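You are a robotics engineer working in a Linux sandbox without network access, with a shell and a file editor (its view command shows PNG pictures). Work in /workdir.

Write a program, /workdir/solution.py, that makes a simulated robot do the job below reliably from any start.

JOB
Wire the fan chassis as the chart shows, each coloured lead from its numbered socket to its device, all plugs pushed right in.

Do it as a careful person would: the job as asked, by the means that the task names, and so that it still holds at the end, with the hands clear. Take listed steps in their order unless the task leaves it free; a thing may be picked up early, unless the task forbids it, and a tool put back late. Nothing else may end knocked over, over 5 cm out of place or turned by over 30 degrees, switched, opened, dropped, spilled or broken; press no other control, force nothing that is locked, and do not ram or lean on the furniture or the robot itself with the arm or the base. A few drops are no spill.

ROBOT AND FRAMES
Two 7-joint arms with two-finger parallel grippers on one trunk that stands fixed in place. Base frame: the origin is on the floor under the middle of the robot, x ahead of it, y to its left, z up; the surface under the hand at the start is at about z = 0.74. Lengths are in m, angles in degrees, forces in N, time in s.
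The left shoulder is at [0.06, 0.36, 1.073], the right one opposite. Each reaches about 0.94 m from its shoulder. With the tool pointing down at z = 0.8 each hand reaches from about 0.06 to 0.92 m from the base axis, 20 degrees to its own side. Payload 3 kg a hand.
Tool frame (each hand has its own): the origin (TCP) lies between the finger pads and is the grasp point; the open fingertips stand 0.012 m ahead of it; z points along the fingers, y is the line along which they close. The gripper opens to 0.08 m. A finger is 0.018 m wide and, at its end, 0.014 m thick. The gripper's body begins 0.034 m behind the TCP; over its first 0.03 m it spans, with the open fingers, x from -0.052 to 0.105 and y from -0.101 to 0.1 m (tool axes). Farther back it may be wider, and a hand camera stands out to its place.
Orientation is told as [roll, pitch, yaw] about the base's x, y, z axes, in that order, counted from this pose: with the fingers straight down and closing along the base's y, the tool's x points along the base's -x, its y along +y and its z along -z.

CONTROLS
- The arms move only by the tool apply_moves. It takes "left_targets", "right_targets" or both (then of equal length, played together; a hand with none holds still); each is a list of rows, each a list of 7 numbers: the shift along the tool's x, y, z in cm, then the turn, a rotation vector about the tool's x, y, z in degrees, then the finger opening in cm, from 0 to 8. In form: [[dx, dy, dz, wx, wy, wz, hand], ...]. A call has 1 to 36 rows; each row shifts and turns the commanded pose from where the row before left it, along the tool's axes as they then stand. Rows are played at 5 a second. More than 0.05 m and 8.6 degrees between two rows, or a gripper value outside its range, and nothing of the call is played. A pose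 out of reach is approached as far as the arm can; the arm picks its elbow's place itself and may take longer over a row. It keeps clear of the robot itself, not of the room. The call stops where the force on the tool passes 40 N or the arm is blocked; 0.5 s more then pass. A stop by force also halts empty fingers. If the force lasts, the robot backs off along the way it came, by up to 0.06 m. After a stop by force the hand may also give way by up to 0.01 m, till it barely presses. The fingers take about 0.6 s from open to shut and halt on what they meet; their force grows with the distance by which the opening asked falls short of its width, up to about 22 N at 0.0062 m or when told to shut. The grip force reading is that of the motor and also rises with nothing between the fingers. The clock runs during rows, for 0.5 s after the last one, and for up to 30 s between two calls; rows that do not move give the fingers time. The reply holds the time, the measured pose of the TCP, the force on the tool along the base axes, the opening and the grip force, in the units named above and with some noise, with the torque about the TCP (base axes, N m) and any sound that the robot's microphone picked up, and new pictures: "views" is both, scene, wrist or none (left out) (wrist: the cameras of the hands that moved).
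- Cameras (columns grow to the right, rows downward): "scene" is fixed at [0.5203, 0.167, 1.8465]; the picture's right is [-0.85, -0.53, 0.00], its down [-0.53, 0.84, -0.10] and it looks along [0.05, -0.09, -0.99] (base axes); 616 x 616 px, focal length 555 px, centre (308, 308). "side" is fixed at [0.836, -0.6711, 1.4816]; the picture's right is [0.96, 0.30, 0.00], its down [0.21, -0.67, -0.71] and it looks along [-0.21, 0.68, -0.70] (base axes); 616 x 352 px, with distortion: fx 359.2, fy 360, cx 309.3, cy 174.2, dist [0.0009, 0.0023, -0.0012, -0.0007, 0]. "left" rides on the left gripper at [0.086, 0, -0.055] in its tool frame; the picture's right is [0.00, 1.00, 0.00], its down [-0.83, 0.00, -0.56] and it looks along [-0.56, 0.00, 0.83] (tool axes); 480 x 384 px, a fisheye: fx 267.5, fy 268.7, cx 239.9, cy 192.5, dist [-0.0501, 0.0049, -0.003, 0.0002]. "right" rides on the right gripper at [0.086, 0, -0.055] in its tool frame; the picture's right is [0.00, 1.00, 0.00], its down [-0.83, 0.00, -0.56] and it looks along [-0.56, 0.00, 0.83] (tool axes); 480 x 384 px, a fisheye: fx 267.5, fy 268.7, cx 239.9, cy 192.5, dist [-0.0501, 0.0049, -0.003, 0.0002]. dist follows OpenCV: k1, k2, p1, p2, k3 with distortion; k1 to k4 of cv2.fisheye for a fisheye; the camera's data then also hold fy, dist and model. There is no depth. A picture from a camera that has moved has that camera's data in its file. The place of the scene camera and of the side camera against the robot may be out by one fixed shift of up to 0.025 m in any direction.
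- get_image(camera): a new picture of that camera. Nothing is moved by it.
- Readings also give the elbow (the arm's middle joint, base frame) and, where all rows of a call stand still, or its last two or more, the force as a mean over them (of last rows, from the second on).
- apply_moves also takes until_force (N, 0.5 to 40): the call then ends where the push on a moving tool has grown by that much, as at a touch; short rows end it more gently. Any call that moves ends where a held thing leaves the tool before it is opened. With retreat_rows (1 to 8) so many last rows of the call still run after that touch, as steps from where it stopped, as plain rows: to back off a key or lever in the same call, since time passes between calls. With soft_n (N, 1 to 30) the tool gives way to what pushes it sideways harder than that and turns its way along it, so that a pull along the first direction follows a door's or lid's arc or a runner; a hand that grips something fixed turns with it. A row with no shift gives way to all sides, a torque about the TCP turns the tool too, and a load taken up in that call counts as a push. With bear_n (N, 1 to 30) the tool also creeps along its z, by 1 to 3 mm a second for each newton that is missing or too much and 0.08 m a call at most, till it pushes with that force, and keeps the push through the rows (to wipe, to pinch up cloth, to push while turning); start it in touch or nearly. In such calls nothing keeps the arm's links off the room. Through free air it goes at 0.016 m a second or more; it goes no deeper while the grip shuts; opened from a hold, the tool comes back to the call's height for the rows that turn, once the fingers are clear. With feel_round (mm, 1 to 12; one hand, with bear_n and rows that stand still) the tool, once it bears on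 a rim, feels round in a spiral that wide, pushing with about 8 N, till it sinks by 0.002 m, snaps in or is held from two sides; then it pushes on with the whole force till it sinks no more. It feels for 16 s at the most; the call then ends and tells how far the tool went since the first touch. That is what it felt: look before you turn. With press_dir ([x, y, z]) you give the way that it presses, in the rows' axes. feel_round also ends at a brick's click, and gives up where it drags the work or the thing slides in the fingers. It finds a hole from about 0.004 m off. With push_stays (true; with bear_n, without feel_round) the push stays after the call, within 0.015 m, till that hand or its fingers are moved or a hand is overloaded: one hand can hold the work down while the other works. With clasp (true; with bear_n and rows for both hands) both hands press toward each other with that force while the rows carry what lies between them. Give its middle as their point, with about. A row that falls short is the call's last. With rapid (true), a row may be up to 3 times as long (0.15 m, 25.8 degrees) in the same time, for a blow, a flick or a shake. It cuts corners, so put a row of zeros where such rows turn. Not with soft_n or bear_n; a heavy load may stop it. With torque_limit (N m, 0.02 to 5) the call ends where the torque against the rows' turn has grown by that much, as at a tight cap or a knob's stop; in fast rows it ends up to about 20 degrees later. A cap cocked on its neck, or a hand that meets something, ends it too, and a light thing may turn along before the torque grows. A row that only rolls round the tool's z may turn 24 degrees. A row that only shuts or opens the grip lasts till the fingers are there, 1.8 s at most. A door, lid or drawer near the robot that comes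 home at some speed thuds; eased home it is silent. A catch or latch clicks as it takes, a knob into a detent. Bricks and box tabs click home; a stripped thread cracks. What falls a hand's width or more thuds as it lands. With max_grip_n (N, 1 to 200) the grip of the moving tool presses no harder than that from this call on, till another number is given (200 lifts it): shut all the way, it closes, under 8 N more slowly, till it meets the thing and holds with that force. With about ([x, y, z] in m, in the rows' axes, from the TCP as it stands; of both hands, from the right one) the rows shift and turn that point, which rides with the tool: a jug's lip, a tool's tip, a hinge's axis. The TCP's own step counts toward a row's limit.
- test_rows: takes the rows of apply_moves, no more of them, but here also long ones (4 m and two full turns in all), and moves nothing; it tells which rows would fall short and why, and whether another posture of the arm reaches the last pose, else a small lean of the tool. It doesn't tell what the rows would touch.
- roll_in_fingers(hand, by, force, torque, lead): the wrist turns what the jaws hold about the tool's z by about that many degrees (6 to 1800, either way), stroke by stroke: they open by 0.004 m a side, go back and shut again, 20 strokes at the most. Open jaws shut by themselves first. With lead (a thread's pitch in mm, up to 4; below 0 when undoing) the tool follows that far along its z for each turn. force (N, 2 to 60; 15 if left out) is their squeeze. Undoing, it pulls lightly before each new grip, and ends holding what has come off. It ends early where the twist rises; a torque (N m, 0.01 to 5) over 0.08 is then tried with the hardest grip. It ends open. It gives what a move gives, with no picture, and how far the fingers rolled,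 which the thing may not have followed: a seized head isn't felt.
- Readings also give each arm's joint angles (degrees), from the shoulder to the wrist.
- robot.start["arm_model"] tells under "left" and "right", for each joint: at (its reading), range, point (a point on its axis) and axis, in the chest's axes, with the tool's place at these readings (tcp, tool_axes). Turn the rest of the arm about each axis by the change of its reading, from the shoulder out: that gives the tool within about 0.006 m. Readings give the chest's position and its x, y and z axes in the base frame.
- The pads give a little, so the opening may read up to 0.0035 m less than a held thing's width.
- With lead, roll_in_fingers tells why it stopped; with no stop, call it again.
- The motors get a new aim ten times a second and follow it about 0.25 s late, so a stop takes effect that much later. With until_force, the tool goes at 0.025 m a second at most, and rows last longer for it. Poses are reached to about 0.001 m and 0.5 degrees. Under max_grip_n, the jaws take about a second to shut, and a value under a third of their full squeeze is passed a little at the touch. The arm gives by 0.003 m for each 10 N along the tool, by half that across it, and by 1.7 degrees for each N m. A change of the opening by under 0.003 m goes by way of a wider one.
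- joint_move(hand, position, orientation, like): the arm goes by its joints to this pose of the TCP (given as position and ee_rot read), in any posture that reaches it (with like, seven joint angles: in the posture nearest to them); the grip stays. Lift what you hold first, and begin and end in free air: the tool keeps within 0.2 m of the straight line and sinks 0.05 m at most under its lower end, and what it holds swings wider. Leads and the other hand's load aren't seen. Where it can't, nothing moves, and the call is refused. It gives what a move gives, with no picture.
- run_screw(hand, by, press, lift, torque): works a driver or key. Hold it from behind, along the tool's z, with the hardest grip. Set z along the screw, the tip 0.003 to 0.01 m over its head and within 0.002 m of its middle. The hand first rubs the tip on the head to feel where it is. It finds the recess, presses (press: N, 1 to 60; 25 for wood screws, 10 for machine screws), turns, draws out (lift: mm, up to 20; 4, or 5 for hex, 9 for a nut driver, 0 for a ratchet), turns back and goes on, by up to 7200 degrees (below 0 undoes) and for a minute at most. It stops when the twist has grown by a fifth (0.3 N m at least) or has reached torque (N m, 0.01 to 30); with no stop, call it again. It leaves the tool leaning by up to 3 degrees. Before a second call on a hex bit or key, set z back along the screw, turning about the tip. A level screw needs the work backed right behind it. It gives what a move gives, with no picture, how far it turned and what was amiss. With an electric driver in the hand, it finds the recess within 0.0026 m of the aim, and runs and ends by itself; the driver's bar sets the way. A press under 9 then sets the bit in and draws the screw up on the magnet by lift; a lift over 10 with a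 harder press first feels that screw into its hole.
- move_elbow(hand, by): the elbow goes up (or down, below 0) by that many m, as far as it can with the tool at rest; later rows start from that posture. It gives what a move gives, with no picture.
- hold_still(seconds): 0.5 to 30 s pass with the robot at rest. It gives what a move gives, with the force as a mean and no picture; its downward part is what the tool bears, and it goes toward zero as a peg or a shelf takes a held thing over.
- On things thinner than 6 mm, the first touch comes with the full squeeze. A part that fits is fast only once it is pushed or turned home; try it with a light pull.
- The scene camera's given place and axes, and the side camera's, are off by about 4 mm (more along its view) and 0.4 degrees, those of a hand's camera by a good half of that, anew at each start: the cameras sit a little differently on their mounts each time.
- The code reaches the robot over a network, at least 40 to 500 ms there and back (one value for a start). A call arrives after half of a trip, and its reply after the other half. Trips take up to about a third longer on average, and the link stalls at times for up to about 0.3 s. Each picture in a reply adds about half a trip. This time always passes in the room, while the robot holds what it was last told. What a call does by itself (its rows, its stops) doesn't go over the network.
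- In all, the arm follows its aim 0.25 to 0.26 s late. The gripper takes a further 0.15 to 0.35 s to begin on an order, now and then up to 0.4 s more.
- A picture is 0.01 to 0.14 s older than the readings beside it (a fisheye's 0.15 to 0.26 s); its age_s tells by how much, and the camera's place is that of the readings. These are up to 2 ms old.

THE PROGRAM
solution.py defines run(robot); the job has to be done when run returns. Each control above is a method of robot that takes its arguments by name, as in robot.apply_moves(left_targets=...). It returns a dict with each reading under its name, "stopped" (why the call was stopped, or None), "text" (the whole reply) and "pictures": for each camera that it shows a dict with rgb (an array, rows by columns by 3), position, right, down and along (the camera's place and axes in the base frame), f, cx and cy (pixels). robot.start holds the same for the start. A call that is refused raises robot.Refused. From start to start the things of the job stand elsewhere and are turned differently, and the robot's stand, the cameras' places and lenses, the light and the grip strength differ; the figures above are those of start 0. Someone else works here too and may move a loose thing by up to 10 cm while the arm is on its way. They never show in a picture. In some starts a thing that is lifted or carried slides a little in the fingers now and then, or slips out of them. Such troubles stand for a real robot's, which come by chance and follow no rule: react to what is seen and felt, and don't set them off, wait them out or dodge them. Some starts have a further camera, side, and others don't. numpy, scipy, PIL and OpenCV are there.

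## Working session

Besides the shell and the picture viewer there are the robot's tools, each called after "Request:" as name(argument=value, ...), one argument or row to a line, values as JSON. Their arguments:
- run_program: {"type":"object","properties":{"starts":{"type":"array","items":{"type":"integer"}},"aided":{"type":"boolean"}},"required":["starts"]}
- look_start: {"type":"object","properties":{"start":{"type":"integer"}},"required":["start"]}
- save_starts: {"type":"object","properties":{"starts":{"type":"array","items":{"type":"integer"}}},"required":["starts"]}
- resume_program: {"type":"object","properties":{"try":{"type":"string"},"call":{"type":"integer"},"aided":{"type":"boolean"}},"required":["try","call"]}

Start 0 reads:
clock: 0.0
left_position: [0.521, 0.2982, 1.0656]
left_ee_rot: [0.0, 0.0, 0.0]
left_wrist_force: [0.5, 0.0, 0.3]
left_ft_torque: [0.0, -0.05, 0.0]
left_grip_width: 0.0801
left_grasp_force: 0.1
left_joint angles: [2.9, -13.7, 4.5, 134.6, 1.2, 59.0, 6.7]
left_elbow: [0.0679, 0.353, 1.4003]
right_position: [0.6325, -0.1616, 1.0696]
right_ee_rot: [0.0, 0.0, 0.0]
right_wrist_force: [0.2, 1.4, -0.7]
right_ft_torque: [-0.02, -0.02, -0.02]
right_grip_width: 0.08
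right_grasp_force: 0.2
right_joint angles: [14.6, 10.1, 4.8, 105.8, -0.9, 64.2, 19.8]
right_elbow: [0.1911, -0.3178, 1.3687]
chest position: [0.0001, 0.0, 1.073]
chest axes: [[1.0, -0.0002, 0.0], [0.0002, 1.0, 0.0], [0.0, 0.0, 1.0]]
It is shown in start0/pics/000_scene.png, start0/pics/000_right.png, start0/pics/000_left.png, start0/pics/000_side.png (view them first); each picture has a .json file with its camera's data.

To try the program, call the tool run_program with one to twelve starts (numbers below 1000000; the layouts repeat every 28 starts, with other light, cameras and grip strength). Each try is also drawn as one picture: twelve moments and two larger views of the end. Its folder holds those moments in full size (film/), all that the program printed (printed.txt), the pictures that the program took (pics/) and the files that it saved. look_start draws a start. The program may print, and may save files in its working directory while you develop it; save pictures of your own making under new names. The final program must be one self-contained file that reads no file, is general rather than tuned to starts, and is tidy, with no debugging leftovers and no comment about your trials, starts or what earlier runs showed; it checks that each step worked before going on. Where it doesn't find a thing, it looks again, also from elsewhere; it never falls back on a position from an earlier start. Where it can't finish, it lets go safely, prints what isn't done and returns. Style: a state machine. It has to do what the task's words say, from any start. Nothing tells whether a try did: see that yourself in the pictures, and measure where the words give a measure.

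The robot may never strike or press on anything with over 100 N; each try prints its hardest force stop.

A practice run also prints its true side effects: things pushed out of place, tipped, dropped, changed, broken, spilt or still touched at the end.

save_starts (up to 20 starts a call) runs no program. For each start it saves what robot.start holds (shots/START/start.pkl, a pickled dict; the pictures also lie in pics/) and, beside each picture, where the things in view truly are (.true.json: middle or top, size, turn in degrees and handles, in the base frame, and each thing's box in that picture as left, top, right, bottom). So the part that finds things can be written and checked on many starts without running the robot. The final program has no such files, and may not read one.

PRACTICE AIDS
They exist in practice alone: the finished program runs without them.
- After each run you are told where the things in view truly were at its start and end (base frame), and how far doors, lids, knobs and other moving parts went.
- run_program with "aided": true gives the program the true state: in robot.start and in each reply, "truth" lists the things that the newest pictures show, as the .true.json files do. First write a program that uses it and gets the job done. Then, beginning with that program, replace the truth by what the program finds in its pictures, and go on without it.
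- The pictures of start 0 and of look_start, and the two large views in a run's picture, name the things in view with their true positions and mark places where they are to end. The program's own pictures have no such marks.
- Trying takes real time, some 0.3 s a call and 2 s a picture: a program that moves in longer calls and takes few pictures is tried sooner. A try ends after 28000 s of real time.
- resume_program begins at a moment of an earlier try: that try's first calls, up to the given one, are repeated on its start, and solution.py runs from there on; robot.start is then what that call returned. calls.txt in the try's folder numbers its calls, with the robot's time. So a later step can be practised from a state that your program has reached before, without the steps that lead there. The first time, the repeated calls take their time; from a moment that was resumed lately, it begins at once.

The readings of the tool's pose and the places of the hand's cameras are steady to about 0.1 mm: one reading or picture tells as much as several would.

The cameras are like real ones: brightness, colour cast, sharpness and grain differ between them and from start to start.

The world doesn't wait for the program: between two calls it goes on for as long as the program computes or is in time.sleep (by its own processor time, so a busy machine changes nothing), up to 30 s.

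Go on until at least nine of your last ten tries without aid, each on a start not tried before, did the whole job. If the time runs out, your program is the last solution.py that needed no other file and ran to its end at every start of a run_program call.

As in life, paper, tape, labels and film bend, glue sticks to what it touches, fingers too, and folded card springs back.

```bash
cd /workdir; ls -laR . | head -50; for f in start0/pics/*.json; do echo $f; cat $f; echo; done; nproc; free -g; python3 -c "import cv2, scipy, numpy; print(cv2.__version__, scipy.__version__, numpy.__version__)"; pip list 2>/dev/null
```

```text
.:
total 16
drwxr-xr-x  4 agent agent 4096 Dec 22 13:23 .
drwxr-xr-x 22 root  root  4096 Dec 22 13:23 ..
drwxr-xr-x  2 agent agent 4096 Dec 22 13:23 pics
drwxr-xr-x  3 agent agent 4096 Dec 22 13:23 start0

./pics:
total 8
drwxr-xr-x 2 agent agent 4096 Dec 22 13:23 .
drwxr-xr-x 4 agent agent 4096 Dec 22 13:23 ..

./start0:
total 12
drwxr-xr-x 3 agent agent 4096 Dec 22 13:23 .
drwxr-xr-x 4 agent agent 4096 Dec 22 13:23 ..
drwxr-xr-x 2 agent agent 4096 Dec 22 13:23 pics

./start0/pics:
total 1392
drwxr-xr-x 2 agent agent   4096 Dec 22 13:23 .
drwxr-xr-x 3 agent agent   4096 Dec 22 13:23 ..
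-rw-r--r-- 1 agent agent    272 Jan  1  1970 000_left.json
-rw-r--r-- 1 agent agent 264147 Jan  1  1970 000_left.png
-rw-r--r-- 1 agent agent    273 Jan  1  1970 000_right.json
-rw-r--r-- 1 agent agent 274432 Jan  1  1970 000_right.png
-rw-r--r-- 1 agent agent    198 Jan  1  1970 000_scene.json
-rw-r--r-- 1 agent agent 548705 Jan  1  1970 000_scene.png
-rw-r--r-- 1 agent agent    276 Jan  1  1970 000_side.json
-rw-r--r-- 1 agent agent 308712 Jan  1  1970 000_side.png
start0/pics/000_left.json
{"position": [0.4348, 0.2979, 1.1206], "right": [-0.0009, 1.0, -0.0004], "down": [0.8269, 0.0011, 0.5623], "along": [0.5623, 0.0002, -0.8269], "f": 267.5, "cx": 239.9, "cy": 192.5, "fy": 268.7, "dist": [-0.0501, 0.0049, -0.003, 0.0002], "model": "fisheye", "age_s": 0.164}
start0/pics/000_right.json
{"position": [0.5468, -0.1617, 1.1233], "right": [-0.0007, 1.0, -0.0004], "down": [0.8268, 0.0008, 0.5625], "along": [0.5625, 0.0001, -0.8268], "f": 267.5, "cx": 239.9, "cy": 192.5, "fy": 268.7, "dist": [-0.0501, 0.0049, -0.003, 0.0002], "model": "fisheye", "age_s": 0.175}
start0/pics/000_scene.json
{"position": [0.5203, 0.167, 1.8465], "right": [-0.8492, -0.5281, 0.0], "down": [-0.5254, 0.8447, -0.1018], "along": [0.0538, -0.0864, -0.9948], "f": 554.8, "cx": 308.0, "cy": 308.0, "age_s": 0.109}
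start0/pics/000_side.json
{"position": [0.836, -0.6711, 1.4816], "right": [0.9553, 0.2955, 0.0], "down": [0.2074, -0.6705, -0.7123], "along": [-0.2105, 0.6805, -0.7018], "f": 359.2, "cx": 309.3, "cy": 174.2, "fy": 360.0, "dist": [0.0009, 0.0023, -0.0012, -0.0007, 0], "model": "radial", "age_s": 0.117}
2
               total        used        free      shared  buff/cache   available
Mem:               3           0           3           0           0           3
Swap:              0           0           0
4.12.0 1.16.1 2.3.5
```

View /workdir/start0/pics/000_scene.png

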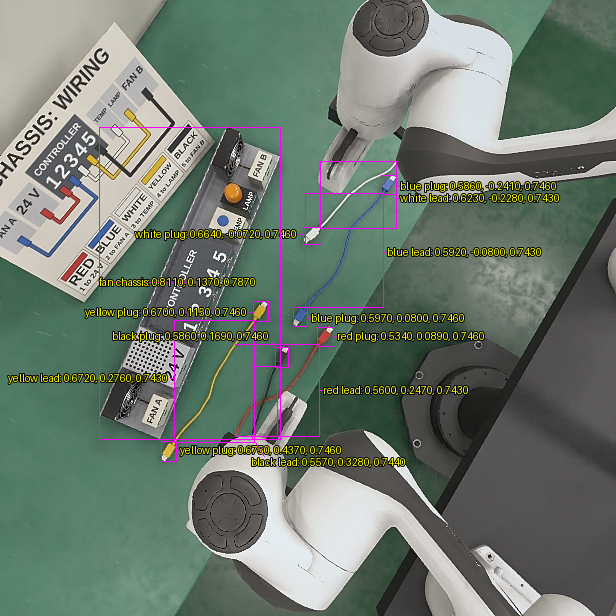

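View /workdir/start0/pics/000_right.png

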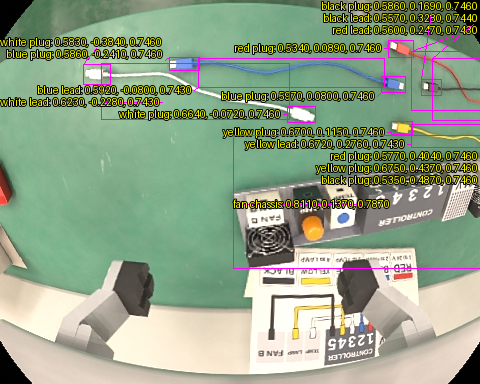

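View /workdir/start0/pics/000_left.png

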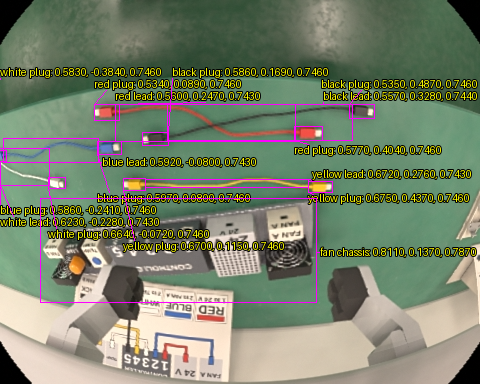

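View /workdir/start0/pics/000_side.png

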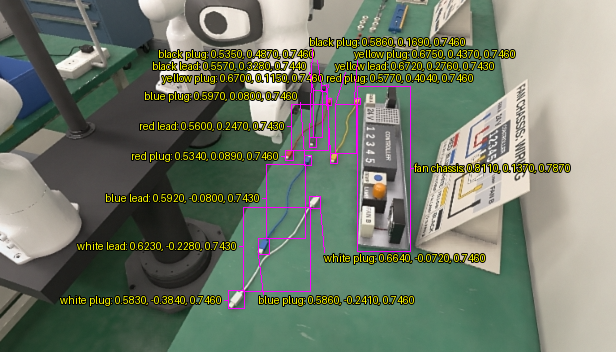

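Request:
save_starts(
  starts=[0,1,2,3,4,5,6,7,8,9,10,11,12,13,14,15],
)

```text
shots/0: start.pkl, pics/000_scene.true.json, pics/000_right.true.json, pics/000_left.true.json, pics/000_side.true.json
shots/1: start.pkl, pics/000_scene.true.json, pics/000_right.true.json, pics/000_left.true.json, pics/000_side.true.json
shots/2: start.pkl, pics/000_scene.true.json, pics/000_right.true.json, pics/000_left.true.json, pics/000_side.true.json
shots/3: start.pkl, pics/000_scene.true.json, pics/000_right.true.json, pics/000_left.true.json, pics/000_side.true.json
shots/4: start.pkl, pics/000_scene.true.json, pics/000_right.true.json, pics/000_left.true.json, pics/000_side.true.json
shots/5: start.pkl, pics/000_scene.true.json, pics/000_right.true.json, pics/000_left.true.json, pics/000_side.true.json
shots/6: start.pkl, pics/000_scene.true.json, pics/000_right.true.json, pics/000_left.true.json, pics/000_side.true.json
shots/7: start.pkl, pics/000_scene.true.json, pics/000_right.true.json, pics/000_left.true.json, pics/000_side.true.json
shots/8: start.pkl, pics/000_scene.true.json, pics/000_right.true.json, pics/000_left.true.json, pics/000_side.true.json
shots/9: start.pkl, pics/000_scene.true.json, pics/000_right.true.json, pics/000_left.true.json, pics/000_side.true.json
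shots/10: start.pkl, pics/000_scene.true.json, pics/000_right.true.json, pics/000_left.true.json, pics/000_side.true.json
shots/11: start.pkl, pics/000_scene.true.json, pics/000_right.true.json, pics/000_left.true.json, pics/000_side.true.json
shots/12: start.pkl, pics/000_scene.true.json, pics/000_right.true.json, pics/000_left.true.json, pics/000_side.true.json
shots/13: start.pkl, pics/000_scene.true.json, pics/000_right.true.json, pics/000_left.true.json, pics/000_side.true.json
shots/14: start.pkl, pics/000_scene.true.json, pics/000_right.true.json, pics/000_left.true.json, pics/000_side.true.json
shots/15: start.pkl, pics/000_scene.true.json, pics/000_right.true.json, pics/000_left.true.json, pics/000_side.true.json
```

```bash
cd /workdir; ls shots/0 shots/0/pics; cat shots/0/pics/000_scene.true.json; python3 -c "
import pickle
d=pickle.load(open('shots/0/start.pkl','rb'))
for k,v in d.items():
    if k=='pictures':
        for c,p in v.items(): print(c,{a:(b if a!='rgb' else b.shape) for a,b in p.items()})
    else: print(k,repr(v))
"
```

```text
shots/0:
pics
start.pkl

shots/0/pics:
000_left.json
000_left.png
000_left.true.json
000_right.json
000_right.png
000_right.true.json
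000_scene.json
000_scene.png
000_scene.true.json
000_side.json
000_side.png
000_side.true.json
{"time_s": 0.0, "things": [{"name": "red lead", "centre": [0.56, 0.247, 0.743], "corners": [[0.578, 0.384, 0.746], [0.578, 0.384, 0.746], [0.536, 0.109, 0.746], [0.536, 0.109, 0.746]], "top_z": 0.746, "box": [235, 344, 319, 436]}, {"name": "red plug", "centre": [0.577, 0.404, 0.746], "size": [0.015, 0.012, 0.042], "yaw": 2.0, "tilt": 90, "foot_top_z": [0.74, 0.752]}, {"name": "red plug", "centre": [0.534, 0.089, 0.746], "size": [0.015, 0.012, 0.042], "yaw": 175.0, "tilt": 90, "foot_top_z": [0.74, 0.752], "box": [317, 327, 333, 346]}, {"name": "blue lead", "centre": [0.592, -0.08, 0.743], "corners": [[0.587, -0.221, 0.746], [0.596, 0.06, 0.746], [0.596, 0.06, 0.746], [0.587, -0.221, 0.746]], "top_z": 0.746, "box": [305, 193, 383, 307]}, {"name": "blue plug", "centre": [0.597, 0.08, 0.746], "size": [0.015, 0.012, 0.042], "yaw": -2.0, "tilt": 90, "foot_top_z": [0.74, 0.752], "box": [293, 307, 307, 326]}, {"name": "blue plug", "centre": [0.586, -0.241, 0.746], "size": [0.015, 0.012, 0.042], "yaw": 178.0, "tilt": 90, "foot_top_z": [0.74, 0.752], "box": [381, 175, 396, 194]}, {"name": "white lead", "centre": [0.623, -0.228, 0.743], "corners": [[0.659, -0.091, 0.746], [0.659, -0.091, 0.746], [0.588, -0.364, 0.746], [0.588, -0.364, 0.746]], "top_z": 0.746, "box": [320, 161, 396, 228]}, {"name": "white plug", "centre": [0.664, -0.072, 0.746], "size": [0.015, 0.012, 0.042], "yaw": -14.0, "tilt": 90, "foot_top_z": [0.74, 0.752], "box": [303, 227, 321, 244]}, {"name": "white plug", "centre": [0.583, -0.384, 0.746], "size": [0.015, 0.012, 0.042], "yaw": 165.0, "tilt": 90, "foot_top_z": [0.74, 0.752]}, {"name": "yellow lead", "centre": [0.672, 0.276, 0.743], "corners": [[0.67, 0.135, 0.746],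 [0.674, 0.417, 0.746], [0.674, 0.417, 0.746], [0.67, 0.135, 0.746]], "top_z": 0.746, "box": [174, 320, 254, 442]}, {"name": "yellow plug", "centre": [0.675, 0.437, 0.746], "size": [0.015, 0.012, 0.042], "yaw": -1.0, "tilt": 90, "foot_top_z": [0.74, 0.752], "box": [161, 441, 176, 461]}, {"name": "yellow plug", "centre": [0.67, 0.115, 0.746], "size": [0.015, 0.012, 0.042], "yaw": 179.0, "tilt": 90, "foot_top_z": [0.74, 0.752], "box": [253, 301, 268, 321]}, {"name": "black lead", "centre": [0.557, 0.328, 0.744], "corners": [[0.584, 0.189, 0.746], [0.534, 0.467, 0.746], [0.534, 0.467, 0.746], [0.584, 0.189, 0.746]], "top_z": 0.747, "box": [251, 366, 277, 436]}, {"name": "black plug", "centre": [0.535, 0.487, 0.746], "size": [0.015, 0.012, 0.042], "yaw": 0.0, "tilt": 90, "foot_top_z": [0.74, 0.752]}, {"name": "black plug", "centre": [0.586, 0.169, 0.746], "size": [0.015, 0.012, 0.042], "yaw": -175.0, "tilt": 89, "foot_top_z": [0.74, 0.752], "box": [275, 347, 288, 367]}, {"name": "fan chassis", "centre": [0.811, 0.137, 0.787], "size": [0.61, 0.119, 0.094], "yaw": -80.0, "tilt": 0, "foot_top_z": [0.74, 0.834], "box": [99, 127, 280, 439]}]}stopped None
text 'clock: 0.0\nleft_position: [0.521, 0.2982, 1.0656]\nleft_ee_rot: [0.0, 0.0, 0.0]\nleft_wrist_force: [0.5, 0.0, 0.3]\nleft_ft_torque: [0.0, -0.05, 0.0]\nleft_grip_width: 0.0801\nleft_grasp_force: 0.1\nleft_joint angles: [2.9, -13.7, 4.5, 134.6, 1.2, 59.0, 6.7]\nleft_elbow: [0.0679, 0.353, 1.4003]\nright_position: [0.6325, -0.1616, 1.0696]\nright_ee_rot: [0.0, 0.0, 0.0]\nright_wrist_force: [0.2, 1.4, -0.7]\nright_ft_torque: [-0.02, -0.02, -0.02]\nright_grip_width: 0.08\nright_grasp_force: 0.2\nright_joint angles: [14.6, 10.1, 4.8, 105.8, -0.9, 64.2, 19.8]\nright_elbow: [0.1911, -0.3178, 1.3687]\nchest position: [0.0001, 0.0,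 1.073]\nchest axes: [[1.0, -0.0002, 0.0], [0.0002, 1.0, 0.0], [0.0, 0.0, 1.0]]'
clock 0.0
left_position [0.521, 0.2982, 1.0656]
left_ee_rot [0.0, 0.0, 0.0]
left_wrist_force [0.5, 0.0, 0.3]
left_ft_torque [0.0, -0.05, 0.0]
left_grip_width 0.0801
left_grasp_force 0.1
left_joint angles [2.9, -13.7, 4.5, 134.6, 1.2, 59.0, 6.7]
left_elbow [0.0679, 0.353, 1.4003]
right_position [0.6325, -0.1616, 1.0696]
right_ee_rot [0.0, 0.0, 0.0]
right_wrist_force [0.2, 1.4, -0.7]
right_ft_torque [-0.02, -0.02, -0.02]
right_grip_width 0.08
right_grasp_force 0.2
right_joint angles [14.6, 10.1, 4.8, 105.8, -0.9, 64.2, 19.8]
right_elbow [0.1911, -0.3178, 1.3687]
chest position [0.0001, 0.0, 1.073]
chest axes [[1.0, -0.0002, 0.0], [0.0002, 1.0, 0.0], [0.0, 0.0, 1.0]]
scene {'position': array([0.5203, 0.167 , 1.8465]), 'right': array([-0.8492, -0.5281,  0.    ]), 'down': array([-0.5254,  0.8447, -0.1018]), 'along': array([ 0.0538, -0.0864, -0.9948]), 'f': 554.8, 'cx': 308.0, 'cy': 308.0, 'age_s': 0.109, 'rgb': (616, 616, 3)}
right {'position': array([ 0.5468, -0.1617,  1.1233]), 'right': array([-7.e-04,  1.e+00, -4.e-04]), 'down': array([8.268e-01, 8.000e-04, 5.625e-01]), 'along': array([ 5.625e-01,  1.000e-04, -8.268e-01]), 'f': 267.5, 'cx': 239.9, 'cy': 192.5, 'fy': 268.7, 'dist': array([-0.0501,  0.0049, -0.003 ,  0.0002]), 'model': 'fisheye', 'age_s': 0.175, 'rgb': (384, 480, 3)}
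left {'position': array([0.4348, 0.2979, 1.1206]), 'right': array([-9.e-04,  1.e+00, -4.e-04]), 'down': array([0.8269, 0.0011, 0.5623]), 'along': array([ 5.623e-01,  2.000e-04, -8.269e-01]), 'f': 267.5, 'cx': 239.9, 'cy': 192.5, 'fy': 268.7, 'dist': array([-0.0501,  0.0049, -0.003 ,  0.0002]), 'model': 'fisheye', 'age_s': 0.164, 'rgb': (384, 480, 3)}
side {'position': array([ 0.836 , -0.6711,  1.4816]), 'right': array([0.9553, 0.2955, 0.    ]), 'down': array([ 0.2074, -0.6705, -0.7123]), 'along': array([-0.2105,  0.6805, -0.7018]), 'f': 359.2, 'cx': 309.3, 'cy': 174.2, 'fy': 360.0, 'dist': array([ 0.0009,  0.0023, -0.0012, -0.0007,  0.    ]), 'model': 'radial', 'age_s': 0.117, 'rgb': (352, 616, 3)}
arm_model {'left': {'at': [2.94, -13.73, 4.5, 134.65, 1.25, 59.05, 6.66], 'range': [[-164.0, 164.0], [-99.0, 99.0], [-164.0, 164.0], [6.0, 174.0], [-164.0, 164.0], [-33.0, 179.0], [-209.0, 119.0]], 'point': [[0.06, 0.36, 0.0], [0.06, 0.36, 0.0], [-0.0149, 0.3638, 0.307], [0.0645, 0.3533, 0.3265], [0.4336, 0.3083, 0.1997], [0.4336, 0.3083, 0.1997], [0.521, 0.2981, 0.0927]], 'axis': [[0.0, 0.0, -1.0], [0.0513, 0.9987, 0.0], [0.2371, -0.0122, -0.9714], [0.1272, 0.9917, 0.0186], [-0.8518, 0.0996, 0.5143], [0.1161, 0.9932, -0.0001], [0.0, 0.0001, 1.0]], 'slides': [False, False, False, False, False, False, False], 'tcp': [0.521, 0.2981, -0.0073], 'tool_axes': [[-1.0, 0.0001, 0.0], [0.0001, 1.0, -0.0001], [0.0, -0.0001, -1.0]]}, 'right': {'at': [14.64, 10.1, 4.78, 105.77, -0.93, 64.16, 19.76], 'range': [[-164.0, 164.0], [-99.0, 99.0], [-164.0, 164.0], [6.0, 174.0], [-164.0, 164.0], [-33.0, 179.0], [-209.0, 119.0]], 'point': [[0.06, -0.36, 0.0], [0.06, -0.36, 0.0], [0.1136, -0.346, 0.3111], [0.1902, -0.3189, 0.2967], [0.5497, -0.1912, 0.2036], [0.5497, -0.1912, 0.2036], [0.6326, -0.1615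, 0.0966]], 'axis': [[0.0, 0.0, 1.0], [-0.2527, 0.9675, 0.0], [0.1696, 0.0443, 0.9845], [-0.3313, 0.9434, 0.0146], [0.8471, 0.3042, -0.4358], [-0.338, 0.9412, 0.0], [0.0001, 0.0, -1.0]], 'slides': [False, False, False, False, False, False, False], 'tcp': [0.6326, -0.1615, -0.0034], 'tool_axes': [[-1.0, 0.0002, -0.0001], [0.0002, 1.0, 0.0], [0.0001, 0.0, -1.0]]}}
```

Request:
save_starts(
  starts=[16,17,18,19,20,21,22,23,24,25,26,27],
)

```text
shots/16: start.pkl, pics/000_scene.true.json, pics/000_right.true.json, pics/000_left.true.json, pics/000_side.true.json
shots/17: start.pkl, pics/000_scene.true.json, pics/000_right.true.json, pics/000_left.true.json, pics/000_side.true.json
shots/18: start.pkl, pics/000_scene.true.json, pics/000_right.true.json, pics/000_left.true.json, pics/000_side.true.json
shots/19: start.pkl, pics/000_scene.true.json, pics/000_right.true.json, pics/000_left.true.json, pics/000_side.true.json
shots/20: start.pkl, pics/000_scene.true.json, pics/000_right.true.json, pics/000_left.true.json, pics/000_side.true.json
shots/21: start.pkl, pics/000_scene.true.json, pics/000_right.true.json, pics/000_left.true.json, pics/000_side.true.json
shots/22: start.pkl, pics/000_scene.true.json, pics/000_right.true.json, pics/000_left.true.json, pics/000_side.true.json
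shots/23: start.pkl, pics/000_scene.true.json, pics/000_right.true.json, pics/000_left.true.json, pics/000_side.true.json
shots/24: start.pkl, pics/000_scene.true.json, pics/000_right.true.json, pics/000_left.true.json, pics/000_side.true.json
shots/25: start.pkl, pics/000_scene.true.json, pics/000_right.true.json, pics/000_left.true.json, pics/000_side.true.json
shots/26: start.pkl, pics/000_scene.true.json, pics/000_right.true.json, pics/000_left.true.json, pics/000_side.true.json
shots/27: start.pkl, pics/000_scene.true.json, pics/000_right.true.json, pics/000_left.true.json, pics/000_side.true.json
```

```bash
cd /workdir; mkdir -p tmp; cat > tmp/mont.py <<'E'
import sys, cv2, numpy as np
def mont(files, cols, out, scale=1.0, labels=None):
    ims=[cv2.imread(f) if isinstance(f,str) else f for f in files]
    ims=[cv2.resize(i,None,fx=scale,fy=scale,interpolation=cv2.INTER_CUBIC if scale>1 else cv2.INTER_AREA) for i in ims]
    h=max(i.shape[0] for i in ims); w=max(i.shape[1] for i in ims)
    rows=(len(ims)+cols-1)//cols
    M=np.zeros((rows*h,cols*w,3),np.uint8)
    for k,i in enumerate(ims):
        i=i.copy()
        if labels is not None:
            cv2.putText(i,str(labels[k]),(3,16),0,0.55,(0,0,0),3);cv2.putText(i,str(labels[k]),(3,16),0,0.55,(0,255,255),1)
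        M[k//cols*h:k//cols*h+i.shape[0],k%cols*w:k%cols*w+i.shape[1]]=i
    cv2.imwrite(out,M)
if __name__=='__main__':
    mont(sys.argv[4:],int(sys.argv[2]),sys.argv[1],float(sys.argv[3]),[f.split('/')[-1][:-4] for f in sys.argv[4:]])
E
python3 -c "
import sys; sys.path.insert(0,'tmp')
from mont import *
for a in range(0,28,6):
    r=list(range(a,min(a+6,28)))
    mont([f'shots/{i}/pics/000_scene.png' for i in r],3,f'tmp/sc{a}.png',1,r)
import json,pickle
for i in range(28):
    d=pickle.load(open(f'shots/{i}/start.pkl','rb'))
    t=json.load(open(f'shots/{i}/pics/000_scene.true.json'))['things']
    print(i,d['left_position'],d['right_position'],d['chest position'],d['pictures']['scene']['position'],d['pictures']['scene']['f'],[(x['name'],x['centre'],x['size'],x['yaw'],x['foot_top_z']) for x in t if 'plug' not in x['name'] and 'lead' not in x['name']])
"
```

```text
0 [0.521, 0.2982, 1.0656] [0.6325, -0.1616, 1.0696] [0.0001, 0.0, 1.073] [0.5203 0.167  1.8465] 554.8 [('fan chassis', [0.811, 0.137, 0.787], [0.61, 0.119, 0.094], -80.0, [0.74, 0.834])]
1 [0.4734, 0.2084, 1.0783] [0.5285, -0.2038, 1.0626] [0.0001, 0.0001, 1.0729] [0.8979 0.0529 1.7891] 624.8 [('fan chassis', [0.765, -0.028, 0.787], [0.61, 0.119, 0.094], -78.0, [0.74, 0.834])]
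2 [0.538, 0.3981, 1.0916] [0.51, -0.1279, 1.0467] [0.0, 0.0, 1.0731] [0.8311 0.0333 1.7785] 606.8 [('fan chassis', [0.731, 0.073, 0.787], [0.61, 0.119, 0.094], -99.0, [0.74, 0.834])]
3 [0.4722, 0.3736, 1.0701] [0.6028, -0.1531, 1.1004] [0.0001, 0.0001, 1.0732] [0.3881 0.3069 1.8447] 641.2 []
4 [0.4623, 0.3317, 1.0855] [0.6613, -0.1357, 1.0313] [-0.0, -0.0001, 1.073] [0.6065 0.4197 1.7951] 622.5 [('fan chassis', [0.747, 0.052, 0.787], [0.61, 0.119, 0.094], -87.0, [0.74, 0.834])]
5 [0.4318, 0.3179, 1.039] [0.6617, -0.2048, 1.0207] [-0.0001, 0.0002, 1.073] [0.5002 0.1538 1.8518] 597.7 [('fan chassis', [0.8, 0.065, 0.787], [0.61, 0.119, 0.094], -97.0, [0.74, 0.834])]
6 [0.5214, 0.3009, 1.0397] [0.511, -0.099, 1.1106] [-0.0001, 0.0001, 1.073] [ 0.51   -0.1033  1.7879] 569.0 []
7 [0.6186, 0.256, 1.0846] [0.5193, -0.187, 1.1065] [-0.0001, -0.0001, 1.073] [ 0.5833 -0.2849  1.8295] 564.6 []
8 [0.4877, 0.3627, 1.0053] [0.4071, -0.0519, 1.0678] [-0.0, -0.0, 1.0731] [ 0.3685 -0.2533  1.8053] 640.4 [('fan chassis', [0.743, 0.084, 0.787], [0.61, 0.119, 0.094], -84.0, [0.74, 0.834])]
9 [0.4149, 0.3395, 1.0872] [0.4793, -0.0756, 1.0093] [-0.0001, 0.0001, 1.0729] [0.4865 0.2802 1.8432] 701.5 []
10 [0.4894, 0.4092, 1.031] [0.6496, -0.1189, 1.0686] [0.0001, 0.0001, 1.0729] [0.5335 0.2226 1.8286] 598.1 [('fan chassis', [0.856, 0.105, 0.787], [0.61, 0.119, 0.094], -93.0, [0.74, 0.834])]
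11 [0.5314, 0.3691, 1.0152] [0.4083, -0.0416, 1.1099] [-0.0001, 0.0001, 1.0728] [ 0.2484 -0.2532  2.1227] 846.2 [('fan chassis', [0.727, 0.086, 0.787], [0.61, 0.119, 0.094], -87.0, [0.74, 0.834])]
12 [0.4598, 0.2494, 1.1132] [0.5625, -0.1411, 1.0399] [0.0, -0.0001, 1.0729] [0.4484 0.244  1.8406] 593.6 []
13 [0.5077, 0.2127, 1.0266] [0.565, -0.1948, 1.0357] [0.0, -0.0001, 1.073] [0.6716 0.0146 1.8467] 608.0 [('fan chassis', [0.799, 0.008, 0.787], [0.61, 0.119, 0.094], -98.0, [0.74, 0.834])]
14 [0.46, 0.2669, 1.0982] [0.5372, -0.2114, 1.0364] [-0.0002, 0.0001, 1.0731] [0.3588 0.4126 2.0979] 796.1 []
15 [0.6128, 0.2858, 1.037] [0.5518, -0.1443, 1.0216] [-0.0, 0.0001, 1.0728] [ 0.5683 -0.1508  1.8863] 608.7 [('fan chassis', [0.787, 0.043, 0.787], [0.61, 0.119, 0.094], -93.0, [0.74, 0.834])]
16 [0.5506, 0.2725, 1.0915] [0.6451, -0.1565, 1.0154] [-0.0, -0.0001, 1.0727] [0.7019 0.4129 1.7553] 522.9 [('fan chassis', [0.786, 0.049, 0.787], [0.61, 0.119, 0.094], -84.0, [0.74, 0.834])]
17 [0.4987, 0.2758, 1.0263] [0.4055, -0.064, 1.0938] [0.0001, 0.0001, 1.073] [0.7077 0.1307 1.8503] 612.8 [('fan chassis', [0.787, 0.11, 0.787], [0.61, 0.119, 0.094], -89.0, [0.74, 0.834])]
18 [0.5855, 0.3741, 1.0171] [0.5157, -0.0865, 1.0159] [0.0001, -0.0, 1.0729] [0.8872 0.1851 1.8215] 570.4 [('fan chassis', [0.744, 0.091, 0.787], [0.61, 0.119, 0.094], -93.0, [0.74, 0.834])]
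19 [0.5075, 0.29, 1.0462] [0.62, -0.29, 1.0088] [0.0002, -0.0001, 1.073] [0.4889 0.1445 1.8098] 560.1 [('fan chassis', [0.844, 0.004, 0.787], [0.61, 0.119, 0.094], -85.0, [0.74, 0.834])]
20 [0.4138, 0.3466, 1.0736] [0.5431, -0.1309, 1.0609] [0.0, 0.0001, 1.073] [0.372  0.1878 1.8962] 659.2 [('fan chassis', [0.737, 0.057, 0.787], [0.61, 0.119, 0.094], -84.0, [0.74, 0.834])]
21 [0.4806, 0.369, 1.0296] [0.4072, -0.0528, 1.0715] [-0.0001, -0.0001, 1.0731] [0.716  0.2098 2.2229] 664.0 [('fan chassis', [0.736, 0.143, 0.787], [0.61, 0.119, 0.094], -83.0, [0.74, 0.834])]
22 [0.4742, 0.3058, 1.054] [0.4805, -0.0675, 1.0238] [0.0002, 0.0001, 1.073] [0.6999 0.2059 1.8488] 629.6 []
23 [0.4903, 0.4713, 1.0271] [0.6371, -0.0183, 1.0386] [0.0, 0.0, 1.073] [0.7818 0.0491 1.8542] 619.7 [('fan chassis', [0.779, 0.095, 0.787], [0.61, 0.119, 0.094], -99.0, [0.74, 0.834])]
24 [0.5145, 0.3429, 1.0421] [0.6624, -0.1126, 1.0515] [-0.0, -0.0, 1.073] [0.7522 0.3762 1.7664] 552.2 [('fan chassis', [0.777, 0.083, 0.787], [0.61, 0.119, 0.094], -85.0, [0.74, 0.834])]
25 [0.4695, 0.2442, 1.1135] [0.503, -0.2496, 1.0863] [-0.0, -0.0002, 1.073] [ 0.6367 -0.0256  1.8256] 559.7 []
26 [0.4878, 0.3132, 1.0212] [0.655, -0.1383, 1.1059] [0.0, 0.0001, 1.073] [0.7049 0.383  1.8357] 589.0 [('fan chassis', [0.702, 0.115, 0.787], [0.61, 0.119, 0.094], -97.0, [0.74, 0.834])]
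27 [0.5434, 0.4399, 1.0992] [0.4088, -0.0394, 1.058] [0.0001, -0.0, 1.073] [0.4725 0.0326 1.8034] 540.6 []
```

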